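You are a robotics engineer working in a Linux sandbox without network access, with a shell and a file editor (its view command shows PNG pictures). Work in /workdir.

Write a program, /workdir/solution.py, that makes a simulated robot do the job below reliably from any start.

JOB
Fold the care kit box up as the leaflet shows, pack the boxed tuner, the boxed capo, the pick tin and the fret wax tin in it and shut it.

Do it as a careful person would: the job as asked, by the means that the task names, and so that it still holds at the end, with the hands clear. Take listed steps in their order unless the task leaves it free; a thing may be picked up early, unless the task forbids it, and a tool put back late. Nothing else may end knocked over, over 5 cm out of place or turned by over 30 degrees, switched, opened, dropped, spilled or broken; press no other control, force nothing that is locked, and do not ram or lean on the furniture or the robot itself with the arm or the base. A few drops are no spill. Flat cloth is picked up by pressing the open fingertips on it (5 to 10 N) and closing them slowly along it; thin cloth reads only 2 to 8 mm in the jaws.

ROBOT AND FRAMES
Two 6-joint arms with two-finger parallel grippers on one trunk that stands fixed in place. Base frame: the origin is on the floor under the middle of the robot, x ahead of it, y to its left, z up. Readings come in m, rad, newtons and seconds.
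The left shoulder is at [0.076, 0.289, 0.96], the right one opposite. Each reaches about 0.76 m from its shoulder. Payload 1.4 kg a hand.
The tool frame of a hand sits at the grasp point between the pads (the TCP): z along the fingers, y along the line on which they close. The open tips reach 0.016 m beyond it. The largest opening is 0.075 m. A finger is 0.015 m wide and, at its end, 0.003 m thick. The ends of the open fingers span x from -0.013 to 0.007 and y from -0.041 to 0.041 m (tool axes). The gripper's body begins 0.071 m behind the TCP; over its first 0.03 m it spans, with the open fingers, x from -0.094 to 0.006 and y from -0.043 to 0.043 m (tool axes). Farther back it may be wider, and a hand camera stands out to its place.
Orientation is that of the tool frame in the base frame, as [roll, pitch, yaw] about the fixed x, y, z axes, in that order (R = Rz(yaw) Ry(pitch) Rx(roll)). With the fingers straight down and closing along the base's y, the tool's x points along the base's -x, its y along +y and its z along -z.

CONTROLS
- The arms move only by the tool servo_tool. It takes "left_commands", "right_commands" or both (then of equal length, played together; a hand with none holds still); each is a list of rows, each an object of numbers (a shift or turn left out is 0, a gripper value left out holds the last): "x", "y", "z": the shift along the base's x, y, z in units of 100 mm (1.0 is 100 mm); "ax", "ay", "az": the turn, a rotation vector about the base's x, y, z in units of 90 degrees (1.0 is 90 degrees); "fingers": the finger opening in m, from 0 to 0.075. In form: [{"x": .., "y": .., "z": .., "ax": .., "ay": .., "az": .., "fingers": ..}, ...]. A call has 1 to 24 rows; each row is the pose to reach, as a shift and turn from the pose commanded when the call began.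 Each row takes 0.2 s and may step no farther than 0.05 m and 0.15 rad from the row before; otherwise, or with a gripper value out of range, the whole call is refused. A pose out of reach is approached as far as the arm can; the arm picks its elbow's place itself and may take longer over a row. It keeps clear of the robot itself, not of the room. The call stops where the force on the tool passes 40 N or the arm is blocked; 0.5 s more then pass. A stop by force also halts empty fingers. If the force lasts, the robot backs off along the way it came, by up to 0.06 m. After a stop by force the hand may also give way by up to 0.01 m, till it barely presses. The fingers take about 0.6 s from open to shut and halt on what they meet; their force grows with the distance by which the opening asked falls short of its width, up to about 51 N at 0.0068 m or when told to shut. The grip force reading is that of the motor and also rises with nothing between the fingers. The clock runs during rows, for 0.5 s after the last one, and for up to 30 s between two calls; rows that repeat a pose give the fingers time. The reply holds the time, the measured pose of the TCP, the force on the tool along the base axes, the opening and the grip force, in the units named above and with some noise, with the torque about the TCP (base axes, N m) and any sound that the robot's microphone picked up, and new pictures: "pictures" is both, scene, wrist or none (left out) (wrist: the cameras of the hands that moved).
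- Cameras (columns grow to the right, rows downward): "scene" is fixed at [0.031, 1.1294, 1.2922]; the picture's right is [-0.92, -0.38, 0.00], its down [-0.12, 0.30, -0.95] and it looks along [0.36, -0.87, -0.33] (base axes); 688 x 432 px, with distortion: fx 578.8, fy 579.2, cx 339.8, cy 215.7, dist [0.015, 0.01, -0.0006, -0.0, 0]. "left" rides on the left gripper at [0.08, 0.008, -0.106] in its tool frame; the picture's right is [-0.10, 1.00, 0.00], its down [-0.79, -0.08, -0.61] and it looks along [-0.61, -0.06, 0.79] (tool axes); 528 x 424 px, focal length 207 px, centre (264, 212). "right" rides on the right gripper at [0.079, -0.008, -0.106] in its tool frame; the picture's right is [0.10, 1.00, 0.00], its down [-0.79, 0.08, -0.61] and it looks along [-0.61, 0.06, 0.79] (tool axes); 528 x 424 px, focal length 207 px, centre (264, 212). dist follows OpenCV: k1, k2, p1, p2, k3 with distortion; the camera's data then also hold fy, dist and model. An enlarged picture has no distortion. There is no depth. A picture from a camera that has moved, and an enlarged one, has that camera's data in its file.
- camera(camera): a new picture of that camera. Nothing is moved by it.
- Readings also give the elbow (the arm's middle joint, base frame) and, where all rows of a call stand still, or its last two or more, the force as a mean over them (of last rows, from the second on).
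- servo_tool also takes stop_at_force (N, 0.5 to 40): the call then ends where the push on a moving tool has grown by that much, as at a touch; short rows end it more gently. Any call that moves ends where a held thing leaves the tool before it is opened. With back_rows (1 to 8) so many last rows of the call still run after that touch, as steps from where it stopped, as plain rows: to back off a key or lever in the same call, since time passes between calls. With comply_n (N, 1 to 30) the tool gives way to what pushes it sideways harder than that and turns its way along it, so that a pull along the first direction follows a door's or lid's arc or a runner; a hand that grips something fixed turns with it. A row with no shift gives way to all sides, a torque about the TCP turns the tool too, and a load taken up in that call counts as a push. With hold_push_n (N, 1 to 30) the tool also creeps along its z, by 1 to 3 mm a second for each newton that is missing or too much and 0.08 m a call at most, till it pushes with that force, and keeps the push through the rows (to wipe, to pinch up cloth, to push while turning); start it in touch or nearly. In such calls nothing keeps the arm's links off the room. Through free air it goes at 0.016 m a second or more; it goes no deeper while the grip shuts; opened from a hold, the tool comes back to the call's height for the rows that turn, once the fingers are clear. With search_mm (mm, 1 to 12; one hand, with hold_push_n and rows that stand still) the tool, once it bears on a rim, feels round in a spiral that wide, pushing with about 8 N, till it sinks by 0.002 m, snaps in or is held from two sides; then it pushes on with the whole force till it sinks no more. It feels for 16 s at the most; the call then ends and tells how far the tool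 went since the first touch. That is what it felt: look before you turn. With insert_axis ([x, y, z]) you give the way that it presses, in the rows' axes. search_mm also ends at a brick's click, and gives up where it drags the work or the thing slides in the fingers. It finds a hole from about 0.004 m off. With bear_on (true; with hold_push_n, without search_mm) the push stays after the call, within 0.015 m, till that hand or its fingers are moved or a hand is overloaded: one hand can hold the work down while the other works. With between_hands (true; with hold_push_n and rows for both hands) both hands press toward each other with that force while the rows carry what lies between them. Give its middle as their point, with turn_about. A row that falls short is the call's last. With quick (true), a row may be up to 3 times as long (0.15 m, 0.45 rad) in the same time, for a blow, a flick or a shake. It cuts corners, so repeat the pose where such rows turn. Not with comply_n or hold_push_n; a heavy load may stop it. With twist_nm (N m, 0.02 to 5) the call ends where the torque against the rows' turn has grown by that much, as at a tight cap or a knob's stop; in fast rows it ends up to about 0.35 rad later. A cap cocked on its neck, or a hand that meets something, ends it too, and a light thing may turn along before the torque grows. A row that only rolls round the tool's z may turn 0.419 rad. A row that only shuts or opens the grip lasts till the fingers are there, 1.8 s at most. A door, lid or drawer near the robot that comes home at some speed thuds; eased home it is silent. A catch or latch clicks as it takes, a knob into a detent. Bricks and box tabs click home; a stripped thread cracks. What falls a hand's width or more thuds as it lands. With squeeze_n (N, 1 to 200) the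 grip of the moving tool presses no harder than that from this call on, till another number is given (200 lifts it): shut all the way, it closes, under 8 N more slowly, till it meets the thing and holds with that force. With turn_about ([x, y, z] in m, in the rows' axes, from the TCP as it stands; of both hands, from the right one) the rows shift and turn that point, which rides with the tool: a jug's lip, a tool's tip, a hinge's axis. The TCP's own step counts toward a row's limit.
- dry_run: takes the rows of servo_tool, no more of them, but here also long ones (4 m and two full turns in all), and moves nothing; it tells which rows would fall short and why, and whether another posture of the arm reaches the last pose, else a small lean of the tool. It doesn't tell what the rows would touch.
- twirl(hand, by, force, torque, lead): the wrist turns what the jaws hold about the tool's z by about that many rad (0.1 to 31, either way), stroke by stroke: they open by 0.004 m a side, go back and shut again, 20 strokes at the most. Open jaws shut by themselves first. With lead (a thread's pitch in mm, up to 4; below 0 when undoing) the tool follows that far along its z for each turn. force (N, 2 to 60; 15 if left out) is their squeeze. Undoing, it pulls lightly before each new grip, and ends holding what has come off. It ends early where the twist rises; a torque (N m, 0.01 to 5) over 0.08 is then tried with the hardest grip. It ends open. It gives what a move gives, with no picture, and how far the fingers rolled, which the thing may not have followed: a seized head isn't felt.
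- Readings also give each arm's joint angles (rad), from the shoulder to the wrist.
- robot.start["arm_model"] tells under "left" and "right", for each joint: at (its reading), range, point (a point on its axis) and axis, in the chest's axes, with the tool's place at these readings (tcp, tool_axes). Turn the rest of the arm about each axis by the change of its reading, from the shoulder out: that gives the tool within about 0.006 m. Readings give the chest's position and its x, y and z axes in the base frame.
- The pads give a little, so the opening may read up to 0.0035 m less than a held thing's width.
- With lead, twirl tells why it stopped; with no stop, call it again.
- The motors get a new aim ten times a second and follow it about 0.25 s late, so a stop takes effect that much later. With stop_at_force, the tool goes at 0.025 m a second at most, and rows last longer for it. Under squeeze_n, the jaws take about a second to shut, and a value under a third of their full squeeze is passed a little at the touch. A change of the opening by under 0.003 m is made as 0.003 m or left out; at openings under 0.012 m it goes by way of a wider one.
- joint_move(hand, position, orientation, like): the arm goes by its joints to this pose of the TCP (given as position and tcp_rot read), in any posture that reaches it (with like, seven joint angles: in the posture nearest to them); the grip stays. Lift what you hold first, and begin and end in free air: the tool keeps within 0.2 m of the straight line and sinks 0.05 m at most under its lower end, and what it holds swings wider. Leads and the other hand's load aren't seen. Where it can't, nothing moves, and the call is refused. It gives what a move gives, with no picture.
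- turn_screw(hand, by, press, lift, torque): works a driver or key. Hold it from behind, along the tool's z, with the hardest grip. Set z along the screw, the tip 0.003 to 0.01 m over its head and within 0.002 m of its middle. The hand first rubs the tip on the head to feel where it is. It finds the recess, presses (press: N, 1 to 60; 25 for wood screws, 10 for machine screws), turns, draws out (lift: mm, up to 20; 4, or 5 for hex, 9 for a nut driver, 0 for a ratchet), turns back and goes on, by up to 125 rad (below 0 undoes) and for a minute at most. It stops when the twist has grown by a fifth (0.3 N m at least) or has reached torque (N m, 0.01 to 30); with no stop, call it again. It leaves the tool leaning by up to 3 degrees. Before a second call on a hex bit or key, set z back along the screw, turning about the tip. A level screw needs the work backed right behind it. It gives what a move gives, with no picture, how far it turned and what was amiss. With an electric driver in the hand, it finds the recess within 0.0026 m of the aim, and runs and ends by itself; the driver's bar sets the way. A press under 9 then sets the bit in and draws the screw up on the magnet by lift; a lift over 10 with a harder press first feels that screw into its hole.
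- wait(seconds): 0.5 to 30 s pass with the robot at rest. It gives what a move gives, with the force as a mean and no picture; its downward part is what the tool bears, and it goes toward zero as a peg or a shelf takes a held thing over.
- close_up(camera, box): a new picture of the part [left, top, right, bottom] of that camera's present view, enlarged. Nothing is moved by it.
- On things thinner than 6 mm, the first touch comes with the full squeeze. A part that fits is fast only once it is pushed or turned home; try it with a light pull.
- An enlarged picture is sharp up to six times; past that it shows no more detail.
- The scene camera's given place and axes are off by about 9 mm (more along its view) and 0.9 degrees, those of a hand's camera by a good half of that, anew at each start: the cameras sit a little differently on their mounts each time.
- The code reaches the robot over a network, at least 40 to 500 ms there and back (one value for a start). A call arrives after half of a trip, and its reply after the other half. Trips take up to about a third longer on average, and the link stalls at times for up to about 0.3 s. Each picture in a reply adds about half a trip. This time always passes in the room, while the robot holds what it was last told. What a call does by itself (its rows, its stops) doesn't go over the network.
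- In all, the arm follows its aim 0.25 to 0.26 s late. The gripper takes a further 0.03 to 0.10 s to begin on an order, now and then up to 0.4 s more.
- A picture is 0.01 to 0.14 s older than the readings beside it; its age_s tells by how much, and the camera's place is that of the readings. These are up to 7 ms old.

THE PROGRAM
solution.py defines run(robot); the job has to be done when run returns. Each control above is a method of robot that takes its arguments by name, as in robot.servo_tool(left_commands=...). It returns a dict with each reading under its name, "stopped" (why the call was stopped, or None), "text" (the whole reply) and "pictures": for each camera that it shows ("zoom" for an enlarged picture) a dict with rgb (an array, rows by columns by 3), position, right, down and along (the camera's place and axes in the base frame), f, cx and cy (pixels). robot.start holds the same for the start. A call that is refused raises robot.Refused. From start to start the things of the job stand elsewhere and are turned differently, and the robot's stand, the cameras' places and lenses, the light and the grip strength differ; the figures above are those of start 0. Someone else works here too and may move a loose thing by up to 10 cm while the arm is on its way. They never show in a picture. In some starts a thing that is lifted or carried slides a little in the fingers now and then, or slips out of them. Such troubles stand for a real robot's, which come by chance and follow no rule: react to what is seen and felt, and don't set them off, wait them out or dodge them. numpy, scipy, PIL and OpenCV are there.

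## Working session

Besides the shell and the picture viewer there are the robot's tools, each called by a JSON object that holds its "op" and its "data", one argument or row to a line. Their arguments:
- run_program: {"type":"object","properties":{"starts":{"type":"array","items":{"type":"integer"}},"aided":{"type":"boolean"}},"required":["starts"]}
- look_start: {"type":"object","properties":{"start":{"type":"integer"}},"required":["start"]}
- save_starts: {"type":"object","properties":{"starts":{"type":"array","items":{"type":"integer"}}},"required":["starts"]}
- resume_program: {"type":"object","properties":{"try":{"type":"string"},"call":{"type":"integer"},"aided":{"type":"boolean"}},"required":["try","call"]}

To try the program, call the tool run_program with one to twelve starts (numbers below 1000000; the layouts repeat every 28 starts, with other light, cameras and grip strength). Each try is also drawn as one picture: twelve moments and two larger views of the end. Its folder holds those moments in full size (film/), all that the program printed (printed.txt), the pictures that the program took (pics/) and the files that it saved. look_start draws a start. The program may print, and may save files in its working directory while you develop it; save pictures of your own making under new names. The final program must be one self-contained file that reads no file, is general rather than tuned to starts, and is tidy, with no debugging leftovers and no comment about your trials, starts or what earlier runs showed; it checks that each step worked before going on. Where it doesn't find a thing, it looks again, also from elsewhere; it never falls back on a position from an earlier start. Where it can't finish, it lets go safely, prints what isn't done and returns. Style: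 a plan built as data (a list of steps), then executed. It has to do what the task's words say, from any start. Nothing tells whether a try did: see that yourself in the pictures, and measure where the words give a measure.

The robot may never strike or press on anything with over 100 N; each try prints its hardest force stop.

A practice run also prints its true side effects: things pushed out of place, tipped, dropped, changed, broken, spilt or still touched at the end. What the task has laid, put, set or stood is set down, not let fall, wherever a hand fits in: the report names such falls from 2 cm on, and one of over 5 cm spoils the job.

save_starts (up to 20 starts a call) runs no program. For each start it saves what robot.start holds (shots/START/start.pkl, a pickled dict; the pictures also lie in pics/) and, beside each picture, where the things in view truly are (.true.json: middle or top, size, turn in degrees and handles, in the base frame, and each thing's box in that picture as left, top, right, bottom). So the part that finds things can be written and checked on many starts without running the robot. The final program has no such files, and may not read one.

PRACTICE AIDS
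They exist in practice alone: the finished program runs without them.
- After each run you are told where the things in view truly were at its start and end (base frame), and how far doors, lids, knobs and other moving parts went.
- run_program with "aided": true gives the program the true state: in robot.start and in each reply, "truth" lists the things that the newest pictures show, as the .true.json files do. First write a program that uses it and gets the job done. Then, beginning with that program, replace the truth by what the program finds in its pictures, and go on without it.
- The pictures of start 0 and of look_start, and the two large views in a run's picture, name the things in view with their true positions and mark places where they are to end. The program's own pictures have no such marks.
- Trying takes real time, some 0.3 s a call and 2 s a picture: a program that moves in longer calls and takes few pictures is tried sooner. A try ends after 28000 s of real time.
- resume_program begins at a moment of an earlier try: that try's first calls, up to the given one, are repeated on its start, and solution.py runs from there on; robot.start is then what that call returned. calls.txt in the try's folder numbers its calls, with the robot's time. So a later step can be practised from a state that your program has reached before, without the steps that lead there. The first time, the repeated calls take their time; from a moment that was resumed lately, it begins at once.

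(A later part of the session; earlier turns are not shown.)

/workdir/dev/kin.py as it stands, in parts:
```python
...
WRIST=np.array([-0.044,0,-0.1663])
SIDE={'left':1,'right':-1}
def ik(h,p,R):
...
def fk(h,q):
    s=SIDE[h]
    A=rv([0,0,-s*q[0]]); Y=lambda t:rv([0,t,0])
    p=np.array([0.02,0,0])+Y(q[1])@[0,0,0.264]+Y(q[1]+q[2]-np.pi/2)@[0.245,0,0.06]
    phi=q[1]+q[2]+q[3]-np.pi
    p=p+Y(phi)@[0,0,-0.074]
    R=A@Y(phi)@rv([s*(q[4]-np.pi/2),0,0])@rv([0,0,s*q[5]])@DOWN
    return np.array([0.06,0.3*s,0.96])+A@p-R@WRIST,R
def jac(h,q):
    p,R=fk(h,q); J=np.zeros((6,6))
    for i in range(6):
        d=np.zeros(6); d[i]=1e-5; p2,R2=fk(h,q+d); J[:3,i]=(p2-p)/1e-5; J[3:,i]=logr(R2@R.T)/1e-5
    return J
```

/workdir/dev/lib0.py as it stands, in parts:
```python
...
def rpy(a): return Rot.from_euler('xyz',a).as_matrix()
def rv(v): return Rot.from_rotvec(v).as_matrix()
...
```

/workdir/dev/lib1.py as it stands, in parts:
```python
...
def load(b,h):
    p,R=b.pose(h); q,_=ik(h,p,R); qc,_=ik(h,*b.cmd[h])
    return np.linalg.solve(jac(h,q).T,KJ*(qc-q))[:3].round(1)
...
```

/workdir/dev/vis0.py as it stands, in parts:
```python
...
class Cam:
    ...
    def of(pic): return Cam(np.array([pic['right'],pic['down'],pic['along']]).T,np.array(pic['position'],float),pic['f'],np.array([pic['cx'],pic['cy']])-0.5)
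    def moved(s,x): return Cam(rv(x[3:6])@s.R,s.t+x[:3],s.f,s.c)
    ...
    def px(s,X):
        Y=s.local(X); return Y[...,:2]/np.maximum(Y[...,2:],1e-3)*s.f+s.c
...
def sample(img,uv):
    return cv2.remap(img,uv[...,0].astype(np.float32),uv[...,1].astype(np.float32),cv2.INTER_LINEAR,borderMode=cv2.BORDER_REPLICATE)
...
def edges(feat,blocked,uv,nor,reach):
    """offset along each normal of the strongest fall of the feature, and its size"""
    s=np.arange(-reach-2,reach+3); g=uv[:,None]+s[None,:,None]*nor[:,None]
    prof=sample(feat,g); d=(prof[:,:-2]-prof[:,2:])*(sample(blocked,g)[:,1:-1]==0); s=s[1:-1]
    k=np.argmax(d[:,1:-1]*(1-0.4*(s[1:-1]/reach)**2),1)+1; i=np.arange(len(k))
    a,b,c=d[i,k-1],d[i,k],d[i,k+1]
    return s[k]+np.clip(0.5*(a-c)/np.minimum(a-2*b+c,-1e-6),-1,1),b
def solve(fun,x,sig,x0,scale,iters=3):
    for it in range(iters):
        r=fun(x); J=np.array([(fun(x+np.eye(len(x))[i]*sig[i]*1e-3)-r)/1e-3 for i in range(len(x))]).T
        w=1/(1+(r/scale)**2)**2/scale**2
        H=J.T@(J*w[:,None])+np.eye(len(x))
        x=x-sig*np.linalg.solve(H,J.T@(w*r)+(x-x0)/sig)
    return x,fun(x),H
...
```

View /tmp/m.png

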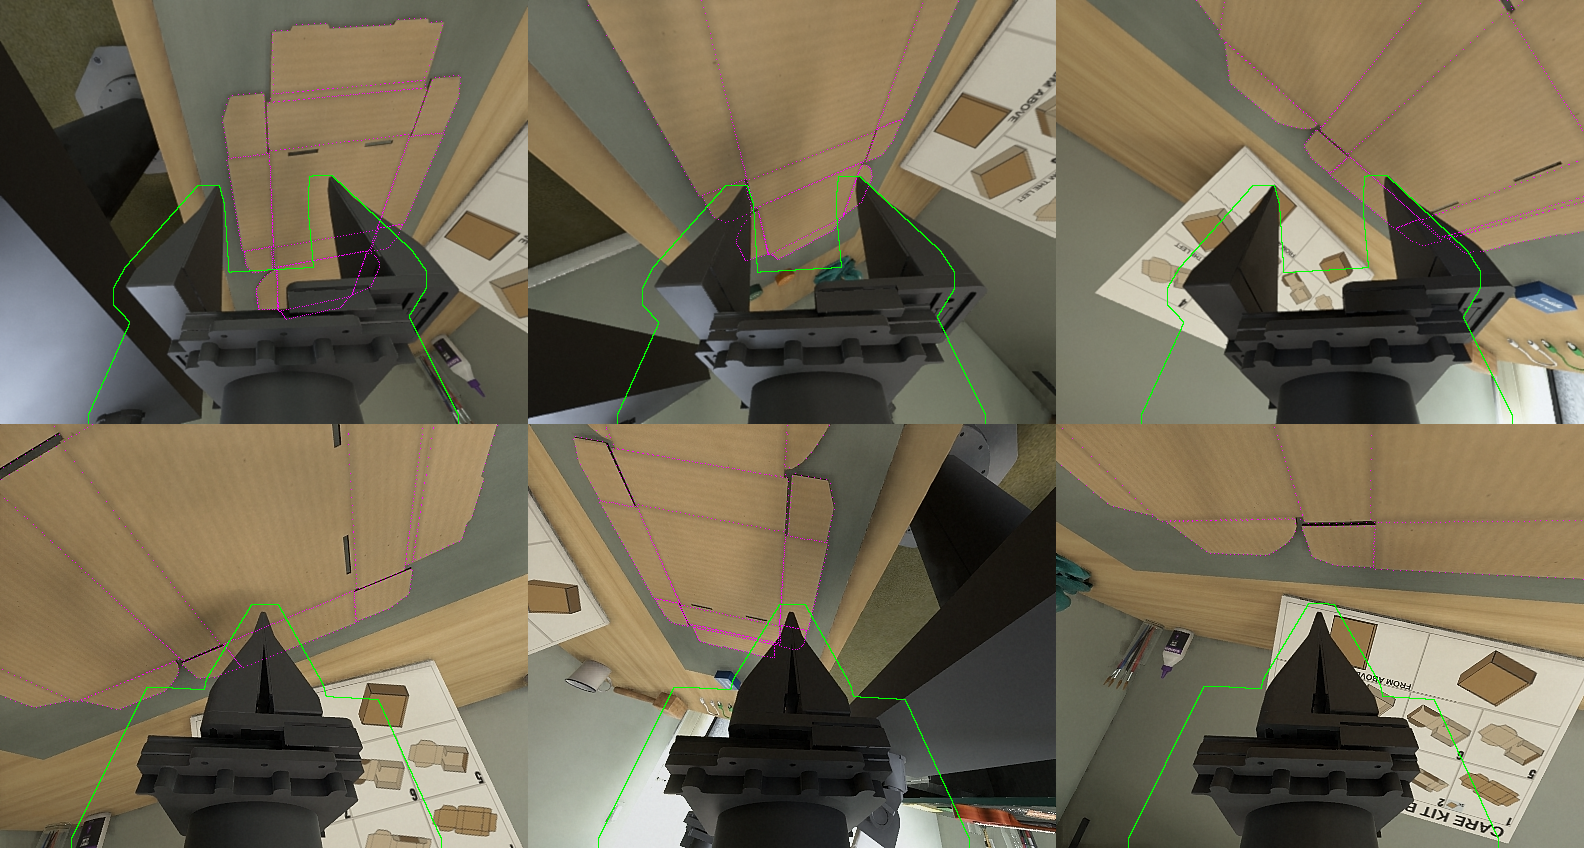

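```bash
cd /workdir; cat > dev/cal2.py <<'E'
import pickle,sys
from scipy.optimize import least_squares
for f in('lib0','kin','lib1','vis0'): exec(open(f'/workdir/dev/{f}.py').read())
def grav(h,q):
    def U(q):
        p,R=fk(h,q); Y=lambda t:rv([0,t,0]); el=Y(q[1])@[0,0,0.264]; j5=el+Y(q[1]+q[2]-np.pi/2)@[0.245,0,0.06]
        return 9.81*(1.4*el[2]/2+1.0*(el[2]+j5[2])/2+0.45*j5[2]+0.4*(p+R@WRIST)[2]+0.8*(p+R@[-0.03,0,-0.10])[2])
    return -np.array([(U(q+np.eye(6)[i]*1e-4)-U(q))/1e-4 for i in range(6)])
S=[]
for run in('023_start1','023_start7','023_start10'):
    D,base=pickle.load(open(f'runs/{run}/fit.pkl','rb'))
    for h in SIDE:
        V=[]
        for d in D:
            if d['h']!=h: continue
            r=d['r']; p,R=np.array(r[h+'_position']),rpy(r[h+'_tcp_rot']); q,_=ik(h,p,R); qc,_=ik(h,*d['cmd']); o=d['fit']; k=abs(o['r'])<1.2; c=Cam.of(d['pic'])
            V.append(dict(h=h,q=q,p=p,R=R,J=jac(h,q),tau=grav(h,q),e=qc-q,X=o['X'][k][::2],m=o['m'][k][::2],nor=o['nor'][k][::2],cam=c,Rc=R.T@c.R,tc=R.T@(c.t-p),fit=o))
        S.append(V)
def tool(v,dq):
    w=v['J']@dq; return v['p']+w[:3],rv(w[3:])@v['R']
def cam(v,dq,m):
    p,R=fk(v['h'],v['q']+dq); return Cam(R@rv(m[3:])@v['Rc'],p+R@(v['tc']+m[:3]),v['cam'].f,v['cam'].c)
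def res(v,dq,m): return np.sum((cam(v,dq,m).px(v['X'])-v['m'])*v['nor'],1)
models={'off':lambda v:np.zeros((6,0)),'+grav':lambda v:np.diag(v['tau'])[:,1:]*0.01,
 '+grav+dir':lambda v:np.c_[np.diag(v['tau'])[:,1:]*0.01,np.diag(np.tanh(v['e']/0.002))*0.01],
 '+grav+sgn':lambda v:np.c_[np.diag(v['tau'])[:,1:]*0.01,np.diag(np.tanh(v['tau']/0.03))[:,3:]*0.01],
 '+all':lambda v:np.c_[np.diag(v['tau'])[:,1:]*0.01,np.diag(np.tanh(v['tau']/0.03))[:,3:]*0.01,np.diag(np.tanh(v['e']/0.002))*0.01]}
if __name__=='__main__':
  for name,fe in models.items():
    print(name)
    for V in S:
        B=[fe(v) for v in V]; n=B[0].shape[1]
        fun=lambda x:np.concatenate([res(v,x[:6]+b@x[12:],x[6:12]) for v,b in zip(V,B)]+[x[:6]/0.05,x[6:9]/0.005,x[9:12]/0.01,x[12:]/3])
        o=least_squares(fun,np.zeros(12+n),x_scale=np.r_[[0.01]*12,[1]*n]); x=o.x; E=[]
        for v,b in zip(V,B):
            c=cam(v,x[:6]+b@x[12:],x[6:12]); p,R=fk(v['h'],v['q']+x[:6]+b@x[12:]); Rf,tf=v['fit']['cam']
            E.append(tf+Rf@c.R.T@(p-c.t)-p)
        print(' ',V[0]['h'][0],'rms',np.sqrt(np.mean(o.fun**2)).round(2),'tcp',(np.std(E,0)*1000).round(1),'off',np.degrees(x[:6]).round(1),'mount',(x[6:9]*1000).round(1),np.degrees(x[9:12]).round(1),x[12:].round(1))
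E
python3 dev/cal2.py
```

```text
off
  l rms 1.22 tcp [1.6 1.9 1.4] off [-0.3  0.3  0.1 -0.9 -1.6 -2.1] mount [ 4.3 -4.8 -1.1] [-0.2 -0.1  0.1] []
  r rms 1.59 tcp [2.2 1.7 1.9] off [ 0.3  1.1 -0.5 -0.1  2.  -3.3] mount [-3.4  4.2  3. ] [-0.2  0.4  0.4] []
  l rms 2.27 tcp [2.6 1.8 1.6] off [ 0.4  1.2 -1.4  1.4  1.7 -2. ] mount [-2.4 -1.8  2.2] [-0.1  0.9  0.2] []
  r rms 2.29 tcp [2.1 2.5 2.4] off [-1.2  2.1 -1.5  2.2 -0.4 -3.2] mount [-1.4 -3.1 -8.6] [-0.2  0.4  0.5] []
  l rms 4.19 tcp [3.3 4.8 3.8] off [-0.4  2.6 -2.8  4.7  2.8  1.4] mount [-5.4 -1.2 -1.6] [0.8 0.4 0.8] []
  r rms 1.7 tcp [2.2 2.  1.9] off [-0.6  1.2 -0.7  1.2  0.6  2.5] mount [-1.3  1.5 -6.5] [-0.8  1.1  0.7] []
+grav
  l rms 0.95 tcp [1.8 1.1 1.5] off [-0.3 -1.6  0.6 -1.  -1.6 -2.2] mount [ 3.7 -5.6  2.7] [-0.2  0.1 -0. ] [ 0.2  0.1  1.3  1.6 -0.5]
  r rms 1.12 tcp [2.  1.7 1.6] off [ 0.2  2.9 -1.9  1.1  1.8 -3. ] mount [-0.8  3.7  5.6] [-0.1  0.1  0. ] [-0.2 -0.1  1.6  1.1  3.7]
  l rms 1.63 tcp [2.2 1.8 1.2] off [ 0.2  2.2 -3.1  2.   1.4 -2.7] mount [-1.5 -4.   4.9] [-0.2  0.8 -0.3] [-0.2  0.3  1.8  0.1 -0.9]
  r rms 1.39 tcp [1.4 1.8 1.6] off [-1.1  4.8 -5.7  3.8 -0.1 -2.7] mount [ 2.7 -4.9 -4.9] [-0.6 -0.2  0.1] [-0.3  0.6  1.2  0.3  7.2]
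  l rms 2.81 tcp [3.4 4.5 2.2] off [-0.1  6.1 -7.9  6.5  3.2  1.4] mount [-3.4 -2.9  2.2] [0.7 0.2 0.5] [-0.5  0.8  2.   1.   2.5]
  r rms 1.21 tcp [1.8 2.  1.6] off [-0.7  1.8 -3.3  2.2  0.4  2.6] mount [ 1.5  0.8 -0.5] [-0.7  0.8  0.4] [-0.1  0.5  1.8  2.9 -0.6]
+grav+dir
  l rms 0.82 tcp [1.9 1.  1.5] off [-0.4 -1.9  0.7 -1.  -1.6 -2.3] mount [ 4.  -5.4  3.5] [-0.2  0.   0. ] [ 0.2  0.1  1.5  0.9  0.4 -0.1 -0.1 -0.   0.  -0.3 -0.1]
  r rms 1.01 tcp [2.  1.7 1.5] off [ 0.3  2.7 -2.   1.2  1.9 -3. ] mount [-0.5  3.5  6.7] [-0.1  0.   0. ] [-0.2 -0.   1.7  1.7  1.  -0.2 -0.1 -0.  -0.  -0.2 -0.1]
  l rms 1.55 tcp [2.2 1.8 1.2] off [ 0.3  2.  -3.   2.1  1.4 -2.6] mount [-1.4 -3.6  5. ] [-0.2  0.8 -0.2] [-0.1  0.2  1.8 -0.3 -3.2 -0.1 -0.1 -0.1 -0.1 -0.2 -0.4]
  r rms 1.29 tcp [1.3 1.9 1.6] off [-1.1  4.1 -5.   3.7 -0.2 -2.7] mount [ 2.2 -5.1 -4.5] [-0.6 -0.1  0.1] [-0.2  0.5  1.4  0.3  5.8  0.  -0.2 -0.1 -0.  -0.1 -0.1]
  l rms 2.67 tcp [3.6 4.4 2.2] off [-0.1  5.3 -7.8  6.5  3.3  1.7] mount [-4.2 -2.1  3.9] [0.8 0.5 0.8] [-0.4  0.9  2.3  1.8 -7.2  0.1 -0.1 -0.  -0.  -0.  -0.9]
  r rms 1.08 tcp [1.7 2.1 1.6] off [-0.7  1.9 -2.4  2.1  0.5  2.7] mount [ 1.1 -0.  -1.9] [-0.8  0.8  0.3] [-0.1  0.2  2.3  1.8  2.8  0.1 -0.1 -0.   0.2 -0.2  0. ]
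+grav+sgn
  l rms 0.94 tcp [1.9 1.1 1.5] off [-0.4 -1.7  0.6 -1.  -1.6 -2.2] mount [ 3.8 -5.5  3. ] [-0.2  0.1  0. ] [ 0.2  0.1  1.2  2.2 -0.1  0.1 -0.1 -0. ]
  r rms 1.05 tcp [1.9 1.8 1.7] off [ 0.2  2.9 -1.8  1.3  1.8 -2.9] mount [-0.4  3.6  6.3] [-0.1  0.1 -0. ] [-0.2 -0.2  1.5  4.   4.7  0.1 -0.4 -0. ]
  l rms 1.55 tcp [2.2 1.7 1.2] off [ 0.2  2.3 -3.   2.   1.4 -2.6] mount [-1.4 -3.8  4.6] [-0.1  0.7 -0.2] [-0.2  0.2  1.6  2.7  1.6  0.2 -0.5 -0.1]
  r rms 1.36 tcp [1.4 1.8 1.6] off [-1.1  4.9 -5.7  3.8 -0.2 -2.7] mount [ 2.7 -4.9 -5.2] [-0.6 -0.2  0.1] [-0.3  0.6  0.9 -0.8 -6.2  0.1  0.2  0.7]
  l rms 2.67 tcp [3.5 4.4 2.3] off [-0.1  5.8 -7.8  6.8  3.3  1.5] mount [-3.  -2.7  4. ] [0.9 0.2 0.5] [-0.4  0.8  1.6  5.3 -3.9  0.5 -0.7  0.7]
  r rms 1.2 tcp [1.8 2.  1.6] off [-0.7  1.8 -3.3  2.1  0.4  2.7] mount [ 1.4  0.7 -1. ] [-0.7  0.8  0.4] [-0.1  0.5  1.3  3.  -6.9  0.1 -0.1  0.4]
+all
  l rms 0.81 tcp [1.9 1.  1.5] off [-0.4 -1.9  0.7 -1.  -1.7 -2.3] mount [ 4.  -5.4  3.4] [-0.2  0.   0. ] [ 0.2  0.1  1.2  0.5 -2.2  0.1  0.1  0.1 -0.2 -0.1 -0.   0.  -0.3 -0.2]
  r rms 0.96 tcp [1.9 1.8 1.6] off [ 0.3  2.8 -1.9  1.2  1.9 -3. ] mount [-0.2  3.5  6.4] [-0.2 -0.   0. ] [-0.2 -0.1  1.2  3.2  3.5  0.2 -0.3 -0.1 -0.1 -0.2 -0.1  0.  -0.2 -0.1]
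  l rms 1.48 tcp [2.1 1.6 1.3] off [ 0.3  2.1 -2.9  2.1  1.5 -2.5] mount [-1.2 -3.5  4.8] [-0.1  0.7 -0.2] [-0.1  0.2  1.5  2.  -0.7  0.2 -0.5 -0.1 -0.2 -0.1 -0.  -0.1 -0.2 -0.3]
  r rms 1.27 tcp [1.3 2.  1.6] off [-1.1  4.3 -5.1  3.8 -0.2 -2.7] mount [ 2.2 -5.1 -4.8] [-0.6 -0.1  0.1] [-0.2  0.5  1.1 -0.4 -6.3  0.2  0.1  0.6  0.1 -0.2 -0.1  0.  -0.2 -0.1]
  l rms 2.57 tcp [3.7 4.3 2.3] off [-0.1  5.2 -7.6  6.8  3.3  1.7] mount [-3.7 -2.2  5.1] [0.9 0.4 0.7] [-0.4  0.7  1.9  4.9 -5.4  0.4 -0.6  0.3  0.  -0.1 -0.1 -0.1 -0.1 -0.7]
  r rms 1.06 tcp [1.7 2.  1.6] off [-0.7  2.  -2.3  2.   0.5  2.8] mount [ 1.1 -0.2 -2.6] [-0.9  0.8  0.3] [-0.1  0.2  1.8  1.2 -8.2  0.2  0.   0.6  0.  -0.1 -0.   0.2 -0.2  0. ]
```

```bash
cd /workdir; cat > dev/cal3.py <<'E'
exec(open('/workdir/dev/cal2.py').read().split("if __name__")[0])
def cam2(v,w,m):
    p,R=v['p']+w[:3],rv(w[3:])@v['R']; return Cam(R@rv(m[3:])@v['Rc'],p+R@(v['tc']+m[:3]),v['cam'].f,v['cam'].c),p
I=np.eye(6)
def armframe(v):
    A=rv([0,0,-SIDE[v['h']]*v['q'][0]]); return np.block([[A,0*A],[0*A,A]])
G=lambda v:v['J']@np.diag(v['tau'])[:,1:5]*0.01
DIR=lambda v:v['J']@np.diag(np.tanh(v['e']/0.002))*0.003
models={'base':lambda v:I*0.02,'arm':lambda v:armframe(v)*0.02,
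 'base+joint':lambda v:np.c_[I*0.02,v['J']*0.01],
 'base+grav':lambda v:np.c_[I*0.02,G(v)],
 'base+joint+grav':lambda v:np.c_[I*0.02,v['J']*0.01,G(v)],
 'base+joint+grav+dir':lambda v:np.c_[I*0.02,v['J']*0.01,G(v),DIR(v)],
 }
if __name__=='__main__':
  for name,fe in models.items():
    print(name)
    for V in S:
        B=[fe(v) for v in V]; n=B[0].shape[1]
        fun=lambda x:np.concatenate([np.sum((cam2(v,b@x[6:],x[:6])[0].px(v['X'])-v['m'])*v['nor'],1) for v,b in zip(V,B)]+[x[:3]/0.005,x[3:6]/0.01,x[6:]/1])
        o=least_squares(fun,np.zeros(6+n),x_scale=np.r_[[0.01]*6,[1]*n]); x=o.x; E=[]
        for v,b in zip(V,B):
            c,p=cam2(v,b@x[6:],x[:6]); Rf,tf=v['fit']['cam']
            E.append(tf+Rf@c.R.T@(p-c.t)-p)
        print(' ',V[0]['h'][0],'rms',np.sqrt(np.mean(o.fun**2)).round(2),'tcp',(np.std(E,0)*1000).round(1),'mount',(x[:3]*1000).round(1),np.degrees(x[3:6]).round(1),(x[6:9]*20).round(1),np.degrees(x[9:12]*0.02).round(1),x[12:].round(1))
E
python3 dev/cal3.py
```

```text
base
  l rms 1.76 tcp [1.6 2.  2.5] mount [ 1.8  2.8 -2.5] [0.3 0.2 3.3] [-0.8 -2.8 -3.8] [-1.7 -0.2  1.3] []
  r rms 1.4 tcp [1.9 1.5 2.2] mount [-2.  -3.1  3. ] [-0.1  0.  -1.7] [ 3.2  1.3 -7.3] [-2.2 -1.1  1.2] []
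  l rms 2.29 tcp [2.4 2.3 1.9] mount [ 1.3 -1.   1.1] [-0.4  0.5  0.3] [ 4.  -2.  -2.7] [ 2.9  0.6 -1.8] []
  r rms 2.63 tcp [2.2 2.2 3.7] mount [  4.1 -13.3  -6.8] [-0.6 -0.2 -3.4] [ 6.6 -6.5 -8.4] [-1.7  3.4 -1.6] []
  l rms 5.5 tcp [4.6 5.1 5.3] mount [ 3.3 -8.   3.1] [ 0.4 -0.3 -1.3] [ 5.1  5.6 -1.1] [6.2 1.9 0.2] []
  r rms 1.66 tcp [1.9 1.7 2.1] mount [ 1.7  4.8 -7.3] [-1.1  0.8  3.8] [ 3.7 -5.3 -6.6] [-1.7  1.1  0. ] []
arm
  l rms 1.49 tcp [1.6 1.8 2.5] mount [ 2.1  2.4 -2.1] [0.2 0.2 2.9] [ 0.1 -3.2 -3.3] [-1.3 -1.1  0.8] []
  r rms 1.43 tcp [2.  1.7 2.2] mount [-2.1 -3.5  3.1] [-0.4  0.1 -2. ] [ 2.8 -2.2 -7.2] [-2.3  0.9  0.8] []
  l rms 2.17 tcp [2.5 2.6 1.9] mount [0.6 0.1 1.4] [-0.4  0.5  1. ] [ 3.9  1.3 -2.9] [ 1.6  2.2 -1. ] []
  r rms 2.47 tcp [2.1 2.7 3.7] mount [  4.3 -10.8  -7.9] [-0.3 -0.5 -3.2] [  0.5 -10.3 -10.1] [ 1.1  4.  -1.5] []
  l rms 4.23 tcp [3.  5.4 5.6] mount [ 1.3 -8.8 -0.1] [ 0.2 -0.4 -0.8] [-0.8 10.1 -5.1] [2.8 5.8 1. ] []
  r rms 1.56 tcp [1.5 2.  2.2] mount [ 1.2  6.9 -7.9] [-0.9  0.7  3.8] [-1.2 -7.5 -7.5] [-0.4  2.  -0. ] []
base+joint
  l rms 1.0 tcp [1.6 1.6 1.6] mount [ 2.9 -0.9 -1.8] [-0.   0.1  1.6] [ 0.1  1.5 -0.7] [-0.1 -1.3  0.2] [-0.3  0.8 -0.  -0.7 -3.2 -1.2]
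  r rms 1.01 tcp [1.7 1.2 1.5] mount [-1.8  0.2  1.6] [-0.2 -0.1 -1.4] [ 7.4  4.7 -6.5] [-0.3 -0.5 -0. ] [ 0.7  0.3 -0.   2.1  2.3 -2.1]
  l rms 0.99 tcp [1.7 1.8 1.2] mount [-2.3 -0.7 -3.2] [-0.4  0.8  1. ] [13.5 -2.1 -0.9] [ 0.2 -0.9 -0.3] [ 0.8  0.8  0.6  3.2  1.  -1.2]
  r rms 0.95 tcp [1.3 1.4 1.1] mount [ 3.  -7.3 -8.8] [-0.2 -0.5 -1. ] [17.1  0.2 -3.4] [-0.5 -0.3 -0.1] [-0.5  2.1 -1.8  7.3 -2.3 -1.4]
  l rms 1.33 tcp [2.5 2.1 2.1] mount [ -4.6 -11.7  -7.4] [-0.1  0.2 -2.5] [23.6 -2.8 -8.9] [ 0.4 -1.  -0.9] [ 0.7 -0.  -0.5 11.1  2.6 -0.9]
  r rms 1.05 tcp [1.8 1.8 1.7] mount [-0.1  3.8 -8.4] [-0.5  0.7  1.9] [ 9.5 -1.9 -5.4] [-0.5 -0.5  0.5] [-0.3  0.4  0.1  3.1 -0.9  4. ]
base+grav
  l rms 1.57 tcp [1.7 1.7 2.6] mount [2.3 1.9 1.1] [0.2 0.3 3.3] [-0.3 -2.4  2. ] [-1.7 -0.   1.3] [ 0.1 -0.1  1.3  2.3]
  r rms 1.11 tcp [1.8 1.3 1.8] mount [-1.9 -3.2  6. ] [-0.1  0.1 -2.3] [6.2 4.  0.9] [-1.4 -1.3  0.6] [0.  0.2 1.1 1.6]
  l rms 0.94 tcp [1.7 1.9 1.2] mount [-0.9  0.8  0.5] [-0.4  0.6  1.7] [12.5 -4.5  6.5] [ 0.9 -0.8 -0.5] [0.  0.6 0.2 0.8]
  r rms 1.33 tcp [2.5 1.8 1.8] mount [  3.4 -11.6   2. ] [-0.5 -0.1 -3. ] [15.9  0.8 17.1] [-0.2  1.5 -1.4] [0.1 0.7 1.9 5.6]
  l rms 2.07 tcp [4.  2.6 3.8] mount [ -1.4 -11.4   4.2] [-0.3 -0.2 -2.3] [24.4 -2.5 23.5] [ 2.  -1.  -1.1] [0.1 1.5 0.5 3.6]
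  r rms 0.98 tcp [1.7 1.7 1.5] mount [ 0.5  7.5 -1.6] [-0.6  0.9  3.6] [ 9.8 -0.7  8. ] [-0.3 -0.1 -0.1] [0.  0.5 1.1 3.9]
base+joint+grav
  l rms 0.81 tcp [1.8 1.  1.6] mount [ 3.2 -1.6  1.5] [-0.   0.1  1.5] [ 2.1  0.3 -2.1] [-0.  -0.6  0.4] [-0.3 -3.8  2.2 -1.1 -2.9 -1.7  0.2 -0.   1.2  1.9]
  r rms 0.88 tcp [1.9 1.5 1.6] mount [-1.4 -0.2  6.7] [-0.2  0.1 -1.5] [ 6.1  5.9 -5.9] [-0.4 -0.3 -0. ] [ 0.5 -1.9  1.2  2.6  2.4 -2.2  0.1 -0.3  1.7  2.9]
  l rms 0.84 tcp [1.6 1.6 1.1] mount [-1.8 -0.8 -0.1] [-0.3  0.7  1. ] [13.1 -3.   0.2] [ 0.3 -0.8 -0.1] [ 0.6 -0.9 -0.2  2.2  0.9 -1.7  0.   0.4  0.4  1.1]
  r rms 0.85 tcp [1.4 1.  1.1] mount [ 3.5 -7.  -3.7] [-0.3 -0.4 -0.8] [13.7  0.7  2.9] [-0.6 -0.   0.1] [-1.   2.2 -2.7  5.8 -2.  -1.7  0.   0.2  1.2  2.3]
  l rms 1.14 tcp [2.8 1.6 1.9] mount [-4.1 -9.5 -1.2] [ 0.   0.2 -1.4] [23.1 -2.7 -4.2] [ 0.4 -0.6 -0.6] [ 0.8 -1.8 -1.   9.8  3.   0.5  0.1  0.3  1.4  2.7]
  r rms 0.87 tcp [1.6 1.9 1.6] mount [-0.   3.1 -1.8] [-0.6  0.9  1.8] [10.2  0.2 -1.7] [-0.7 -0.4  0.3] [-0.3 -3.   0.4  2.3 -0.8  3.6  0.1  0.3  1.3  3.5]
base+joint+grav+dir
  l rms 0.75 tcp [1.8 1.  1.5] mount [ 3.4 -1.5  2.3] [-0.   0.   1.5] [ 1.3  0.9 -1.6] [ 0.  -0.5  0.4] [-0.3 -3.7  1.9 -1.3 -3.  -1.7  0.2 -0.   1.3  1.1 -0.2 -0.3 -0.1  0.1 -0.7 -0.4]
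  r rms 0.75 tcp [1.8 1.6 1.5] mount [-1.  -0.2  7.4] [-0.2  0.  -1.4] [ 5.7  5.7 -5.4] [-0.5 -0.3  0. ] [ 0.5 -2.   1.   2.3  2.5 -2.4  0.1 -0.2  1.7  3.1 -0.5 -0.4 -0.1  0.1 -0.7 -0.2]
  l rms 0.75 tcp [1.6 1.5 1.1] mount [-1.5 -0.6  0. ] [-0.2  0.7  0.9] [13.  -2.5  0.8] [ 0.4 -0.9 -0.1] [ 0.7 -0.9 -0.2  2.4  0.8 -1.8  0.1  0.3  0.4  0.5 -0.7 -0.4 -0.2 -0.3 -0.5 -0.3]
  r rms 0.69 tcp [1.4 1.  0.9] mount [ 2.7 -7.5 -3. ] [-0.3 -0.3 -1.1] [15.5  0.2  2.2] [-0.4 -0.  -0.4] [-0.6  0.4 -1.   5.8 -2.  -1.8  0.1  0.   1.4  2.4  0.1 -0.5 -0.4 -0.2 -0.6 -0.2]
  l rms 1.04 tcp [2.8 1.6 2. ] mount [-3.8 -7.9 -0.1] [ 0.2  0.2 -0.9] [23.7 -3.6 -1.6] [ 0.3 -0.5 -0.3] [ 0.8 -2.5 -0.2  9.1  3.2  1.1  0.1  0.3  1.4  2.7 -0.6 -0.3 -0.  -0.1 -0.7 -0.2]
  r rms 0.74 tcp [1.6 1.8 1.5] mount [ 0.   3.2 -1.7] [-0.6  0.8  1.9] [11.5 -1.2  0.9] [-0.4 -0.3 -0.1] [ 0.1 -2.4  0.5  2.2 -0.5  3.2  0.1  0.2  1.4  3.   0.2 -0.4 -0.2 -0.  -0.8  0.3]
```

```bash
cd /workdir; cat >> dev/vis0.py <<'E'
def finger_rim(f,s,P=None):
    """points on the outline of one finger's end as the hand's camera sees it, in tool axes, and points just inside"""
    P=P or FING
    h=np.arange(0.002,0.026,0.002); k=len(h)
    out=np.c_[np.full(k,0.005),f/2+P[0]+P[1]*h,0.016-h]
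    inn=np.c_[P[2]-P[3]*h,np.full(k,f/2+P[4]),0.016-h]
    X=np.r_[out,inn,[[0.005,f/2+0.0012,P[5]]]]; d=np.r_[[[0,1,0]]*k,[[0,-1,0]]*k,[[0,0,1]]]
    return X*[1,s,1],d*[1,s,1]
FING=[0.0025,0.16,-0.011,0.8,0.0,0.016]
def finger_edges(pic,p,R,f):
    """where the open fingers' outlines lie in the picture: tool points, pixels, normals"""
    cam=Cam.of(pic); g=np.log(cv2.GaussianBlur(pic['rgb'].astype(np.float32).sum(2),(0,0),0.7)+60); out=[]; free=np.zeros(g.shape,np.uint8)
    for s in(1,-1):
        X,d=finger_rim(f,s); uv=cam.px(p+X@R.T); k=len(X)//2; nor=cam.px(p+(X+d*0.001)@R.T)-uv
        for a in(slice(0,k),slice(k,2*k)):
            t=uv[a][-1]-uv[a][0]; n=np.array([t[1],-t[0]]); nor[a]=n*np.sign(nor[a][0]@n)
        nor/=np.linalg.norm(nor,axis=1,keepdims=True)
        sh=np.stack(np.meshgrid(np.arange(-26,27),np.arange(-26,27)),-1).reshape(-1,1,2)
        sc=np.clip(sample(g,uv+sh+2*nor)-sample(g,uv+sh-2*nor),-0.5,0.5); sc=sc.mean(1)+0.15*sc[:,-1]
        uv=uv+sh[np.argmax(sc)]; off,size=edges(-g,free,uv,nor,3); ok=size>0.15
        out.append((X[ok],(uv+off[:,None]*nor)[ok],nor[ok],np.nonzero(ok)[0]))
    return out
E
cat > /tmp/f.py <<'E'
exec(open('/workdir/dev/cal2.py').read().split("S=[]")[0])
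sets=[];ims=[]
for run in('023_start1','023_start7','023_start10'):
    D,base=pickle.load(open(f'runs/{run}/fit.pkl','rb'))
    for h in SIDE:
        V=[]
        for d in D:
            r=d['r']; f=r[h+'_opening']
            if d['h']!=h or f<0.02: continue
            p,R=np.array(r[h+'_position']),rpy(r[h+'_tcp_rot']); c=Cam.of(d['pic']); c=Cam(R.T@c.R,R.T@(c.t-p),c.f,c.c)
            E=finger_edges(d['pic'],p,R,f); V.append((c,f,E))
            if len(V)==2:
                im=cv2.resize(d['pic']['rgb'][160:250,180:350,::-1],None,fx=3,fy=3,interpolation=cv2.INTER_CUBIC)
                for e in E:
                    for u in e[1]: cv2.circle(im,tuple(np.round((u-[180,160]+.5)*3-.5).astype(int).tolist()),1,(255,0,255),-1)
                ims.append(im)
        sets.append(V)
for n in range(14):
    st=pickle.load(open(f'shots/{n}/start.pkl','rb'))
    for h in SIDE:
        p,R=np.array(st[h+'_position']),rpy(st[h+'_tcp_rot']); pic=st['pictures'][h]; c=Cam.of(pic); c=Cam(R.T@c.R,R.T@(c.t-p),c.f,c.c)
        sets.append([(c,st[h+'_opening'],finger_edges(pic,p,R,st[h+'_opening']))])
cv2.imwrite('/tmp/m.png',np.vstack([np.hstack(ims[:3]),np.hstack(ims[3:])]))
def r1(V,m,P): return np.concatenate([np.sum((c.moved(m).px(finger_rim(f,s,P)[0][e[3]])-e[1])*e[2],1) for c,f,E in V for s,e in zip((1,-1),E)])
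def fun(x): return np.concatenate([np.r_[r1(V,x[6+6*i:12+6*i],list(x[:6]))/np.sqrt(len(V))*2,x[6+6*i:9+6*i]/0.005,x[9+6*i:12+6*i]/0.006] for i,V in enumerate(sets)])
o=least_squares(fun,np.r_[FING,np.zeros(6*len(sets))],x_scale=np.r_[[.001,.1,.001,.1,.001,.001],[.003]*6*len(sets)],loss='soft_l1',max_nfev=12); x=o.x
print(x[:6]); M=x[6:].reshape(-1,6)
for i,V in enumerate(sets[:14]): r=r1(V,M[i],list(x[:6])); print(len(r),np.median(abs(r)).round(2),(abs(r)>1.5).sum(),(M[i,:3]*1000).round(1),np.degrees(M[i,3:]).round(2))
print('mean',M.mean(0)*1000,'sd',M.std(0)*1000)
E
python3 /tmp/f.py
```

```text
[ 0.0032  0.1793 -0.01    0.7032  0.0011  0.0159]
839 0.42 16 [ 4.7 -5.   1.1] [0.03 0.03 0.03]
815 0.4 2 [-0.9  4.7  5.4] [-0.03  0.02 -0.03]
847 0.37 6 [ 0.5 -2.9  2.3] [0.01 0.02 0.01]
830 0.33 21 [ 1.4 -4.5 -5. ] [ 0.03 -0.02  0.01]
850 0.42 1 [-3.5 -6.9 -3.5] [ 0.05 -0.04  0.04]
839 0.44 13 [ 1.   0.9 -3.2] [-0.01 -0.01 -0.  ]
50 0.15 0 [-0.8 -3.9  0.1] [ 0.02 -0.    0.02]
50 0.2 0 [-3.2 -0.6 -3.3] [ 0.01 -0.04  0.  ]
50 0.07 0 [ 4.3 -5.4  1.3] [0.03 0.03 0.04]
49 0.16 1 [-0.9  4.8  4.8] [-0.03  0.02 -0.03]
50 0.06 0 [-1.5 -0.9  1.6] [0. 0. 0.]
50 0.15 0 [ 0.1  0.3 -2. ] [ 0.   -0.01 -0.01]
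50 0.1 0 [-1.2  3.7 -3.2] [-0.02 -0.02 -0.02]
44 0.28 0 [ 2.6 -2.   5.2] [0.02 0.05 0.01]
mean [-0.4337 -0.8491  0.229   0.0897 -0.0287  0.0639] sd [3.8329 3.4373 3.6909 0.3838 0.504  0.38  ]
```

View /tmp/m.png

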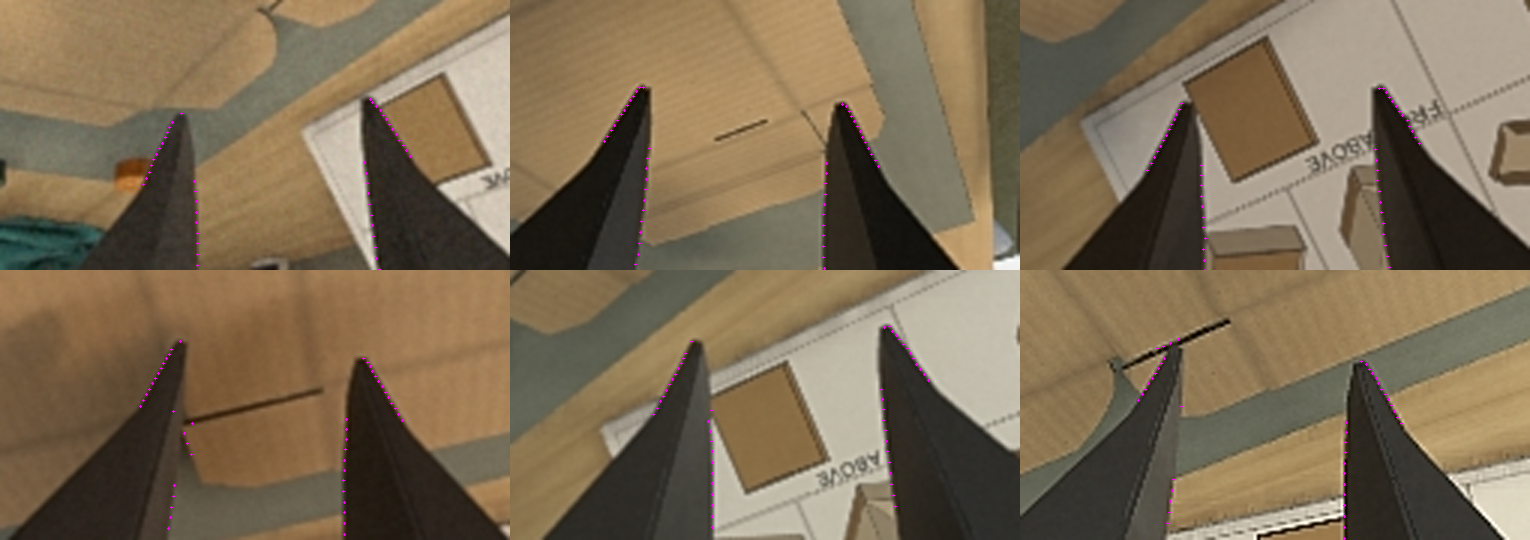

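```bash
cd /workdir; cat > /tmp/g.py <<'E'
exec(open('/workdir/dev/cal2.py').read().split("models=")[0])
print('dead band')
for V in S:
    Q=np.array([v['q'] for v in V]); E=np.degrees([v['e'] for v in V])[1:]; s=np.sign(np.diff(Q,axis=0)); T=np.array([v['tau'] for v in V])[1:]
    out=[]
    for i in range(6):
        A=np.c_[s[:,i],np.ones(len(s))]; c=np.linalg.lstsq(A,E[:,i],rcond=None)[0]; out.append(f'{c[0]:.2f}{c[1]:+.2f}~{np.std(E[:,i]-A@c):.2f}')
    print(V[0]['h'][0],*out)
def camx(v,x,sh):
    dq=x[:6]+np.r_[0,sh[:4],0]*0.01*v['tau']+sh[4:10]*0.003*np.tanh(v['e']/0.002)
    c=cam(v,dq,x[9:15]); c.t=c.t+x[6:9]; c.f=c.f*(1+x[15]); return c
sig=np.r_[0.01,0.02,0.02,0.05,0.03,0.04,[0.012]*3,[0.004]*3,[0.008]*3,0.01]
sh=np.r_[0.1,0.2,1.35,2.5,np.zeros(6)]; X=[np.zeros(16) for V in S]
def rr(V,x,sh): return np.concatenate([np.sum((camx(v,x,sh).px(v['X'])-v['m'])*v['nor'],1) for v in V])
for it in range(3):
    HH=np.eye(10)*0.1;gg=np.zeros(10);st=[]
    for V,x in zip(S,X):
        r=rr(V,x,sh); A=np.array([(rr(V,x+np.eye(16)[i]*sig*1e-3,sh)-r)*1e3 for i in range(16)]).T; B=np.array([(rr(V,x,sh+np.eye(10)[i]*1e-3)-r)*1e3 for i in range(10)]).T
        w=0.1/(1+(r/3)**2); Ha=A.T@(A*w[:,None])+np.eye(16); ga=A.T@(w*r)+x/sig; C=A.T@(B*w[:,None]); Hi=np.linalg.inv(Ha)
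        HH+=B.T@(B*w[:,None])-C.T@Hi@C; gg+=B.T@(w*r)-C.T@Hi@ga; st.append((Hi,ga,C))
    d=-np.linalg.solve(HH,gg); sh=sh+d
    X=[x-sig*(Hi@(ga+C@d)) for x,(Hi,ga,C) in zip(X,st)]
print('shared',sh.round(2))
for V,x in zip(S,X): print(V[0]['h'][0],np.std(rr(V,x,sh)).round(2),np.degrees(x[:6]).round(1),(x[6:12]*1000).round(1),np.degrees(x[12:15]).round(1),x[15].round(4))
# residual per outline piece, in mm
acc={}
for V,x in zip(S,X):
    for v in V:
        o=v['fit']; c=camx(v,x,sh); k=abs(o['r'])<1.5
        for n,q,Xw,m,nr in zip(o['names'][k],o['pts'][k],o['X'][k],o['m'][k],o['nor'][k]):
            P=PANEL[n]; i=np.argmin(np.linalg.norm(P['pts'][:,:2]-q[:2],axis=1)); nn=P['nor'][i]
            g=(c.px(Xw+nn*0.001)-c.px(Xw))@nr; facing=(c.t-Xw)@nn>0
            acc.setdefault((str(n),tuple(nn[:2].round(1).tolist())),[]).append(((m-c.px(Xw))@nr,g,facing))
for k,a in sorted(acc.items()):
    a=np.array(a); f=lambda a:f'{a[:,0]@a[:,1]/(a[:,1]@a[:,1]):+.1f}' if len(a)>20 else '  . '
    if len(a)>60: print(k,f(a[a[:,2]==0]),f(a[a[:,2]==1]),end=' | ')
E
python3 /tmp/g.py
```

```text
dead band
l 0.04-0.02~0.12 0.25+0.05~0.25 0.21-0.10~0.41 0.38+0.22~0.44 0.49+0.07~0.33 0.55+0.05~0.35
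r -0.01-0.02~0.10 0.19+0.02~0.29 0.07-0.21~0.55 0.25+0.17~0.54 0.38+0.03~0.27 0.49-0.02~0.13
l 0.01+0.03~0.05 0.15+0.07~0.22 0.05-0.06~0.23 0.35+0.13~0.46 0.34+0.05~0.31 0.57+0.10~0.26
r -0.00-0.00~0.07 0.20+0.03~0.27 0.04-0.08~0.36 0.17+0.06~0.55 0.34+0.02~0.44 0.40-0.05~0.14
l 0.00+0.02~0.12 0.19+0.05~0.29 0.13-0.07~0.34 0.34-0.00~0.41 0.33+0.02~0.30 0.43-0.04~0.12
r -0.02+0.01~0.11 0.29-0.07~0.33 0.13+0.13~0.60 0.46-0.14~0.43 0.48+0.09~0.28 0.56+0.12~0.19
shared [ 0.12  0.16  1.25  2.22 -0.34 -0.4  -0.21 -0.05 -0.61 -0.1 ]
l 0.91 [-0.5 -0.9 -0.  -0.9 -1.7 -2.1] [-0.3 -0.3  2.5  4.7 -4.6  4. ] [-0.1 -0.1  0.2] 0.0011
r 0.81 [ 0.2 -1.3 -0.3  1.4  1.7 -2.7] [ 6.2  6.3 -6.   0.1  3.6  4.5] [-0.1 -0.  -0.2] 0.0097
l 0.93 [ 0.5 -1.1  0.5  1.1  1.  -1.9] [13.  -2.8  2.   0.5 -3.   1.9] [-0.3  0.6  0.2] 0.0073
r 0.76 [-0.5 -0.1 -0.8  3.6 -0.9 -2.1] [15.8  1.7  0.6  3.8 -4.2 -4.3] [-0.1 -0.4  0. ] 0.0063
l 1.12 [ 0.7 -1.3 -0.   5.5  2.   1.6] [25.1 -2.3 -4.6 -3.4 -6.6 -1.7] [0.1 0.2 0.1] 0.0037
r 0.81 [ 0.  -1.1  0.2  1.5 -0.   3.6] [10.9 -1.5 -1.6  0.8  0.4 -2.8] [-0.4  0.6  0.1] -0.0004
('F', (0.0, 1.0)) -0.5   .  | ('F', (1.0, 0.0)) -0.3   .  | ('FB', (0.0, -1.0)) +0.7 +0.8 | ('FB', (0.9, -0.4)) +0.1   .  | ('FB', (1.0, 0.0)) -0.0   .  | ('FF', (0.0, 1.0)) -1.1 +0.2 | ('FF', (0.9, 0.5)) -0.2   .  | ('FF', (1.0, 0.0)) +0.2   .  | ('FW', (0.4, -0.9)) -0.6   .  | ('FW', (0.7, 0.7)) +0.7 +1.6 | ('FW', (0.9, 0.5)) +0.6 +1.6 | ('FW', (1.0, 0.0)) +0.1   .  | ('I', (-1.0, 0.0)) +1.5 +1.5 | ('I', (0.0, 1.0)) +0.1 +1.0 | ('I', (1.0, 0.0)) +2.7   .  | ('L', (-1.0, 0.0)) +0.5 +0.7 | ('L', (0.0, -1.0)) +0.6   .  | ('L', (1.0, 0.0)) +0.8   .  | ('LF', (-1.0, -0.3)) +0.0 -0.5 | ('LF', (0.0, -1.0)) -0.3   .  | ('LF', (1.0, -0.3)) +0.3   .  | ('N', (-1.0, 0.0)) -0.0 -0.1 | ('NB', (-1.0, 0.0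)) +0.5 +0.2 | ('NB', (-0.9, -0.4)) +0.6 +0.3 | ('NB', (0.0, -1.0)) +1.2 +0.7 | ('NF', (-1.0, 0.0)) +0.2 +0.1 | ('NF', (-0.9, 0.5)) -0.0   .  | ('NF', (0.0, 1.0)) +0.2 -0.1 | ('NW', (-1.0, 0.0)) -0.0 -0.1 | ('NW', (-0.9, 0.5)) +0.3 +0.2 | ('NW', (-0.7, 0.7)) +0.3 +0.3 | ('NW', (-0.4, -0.9)) +0.8   .  | 
```

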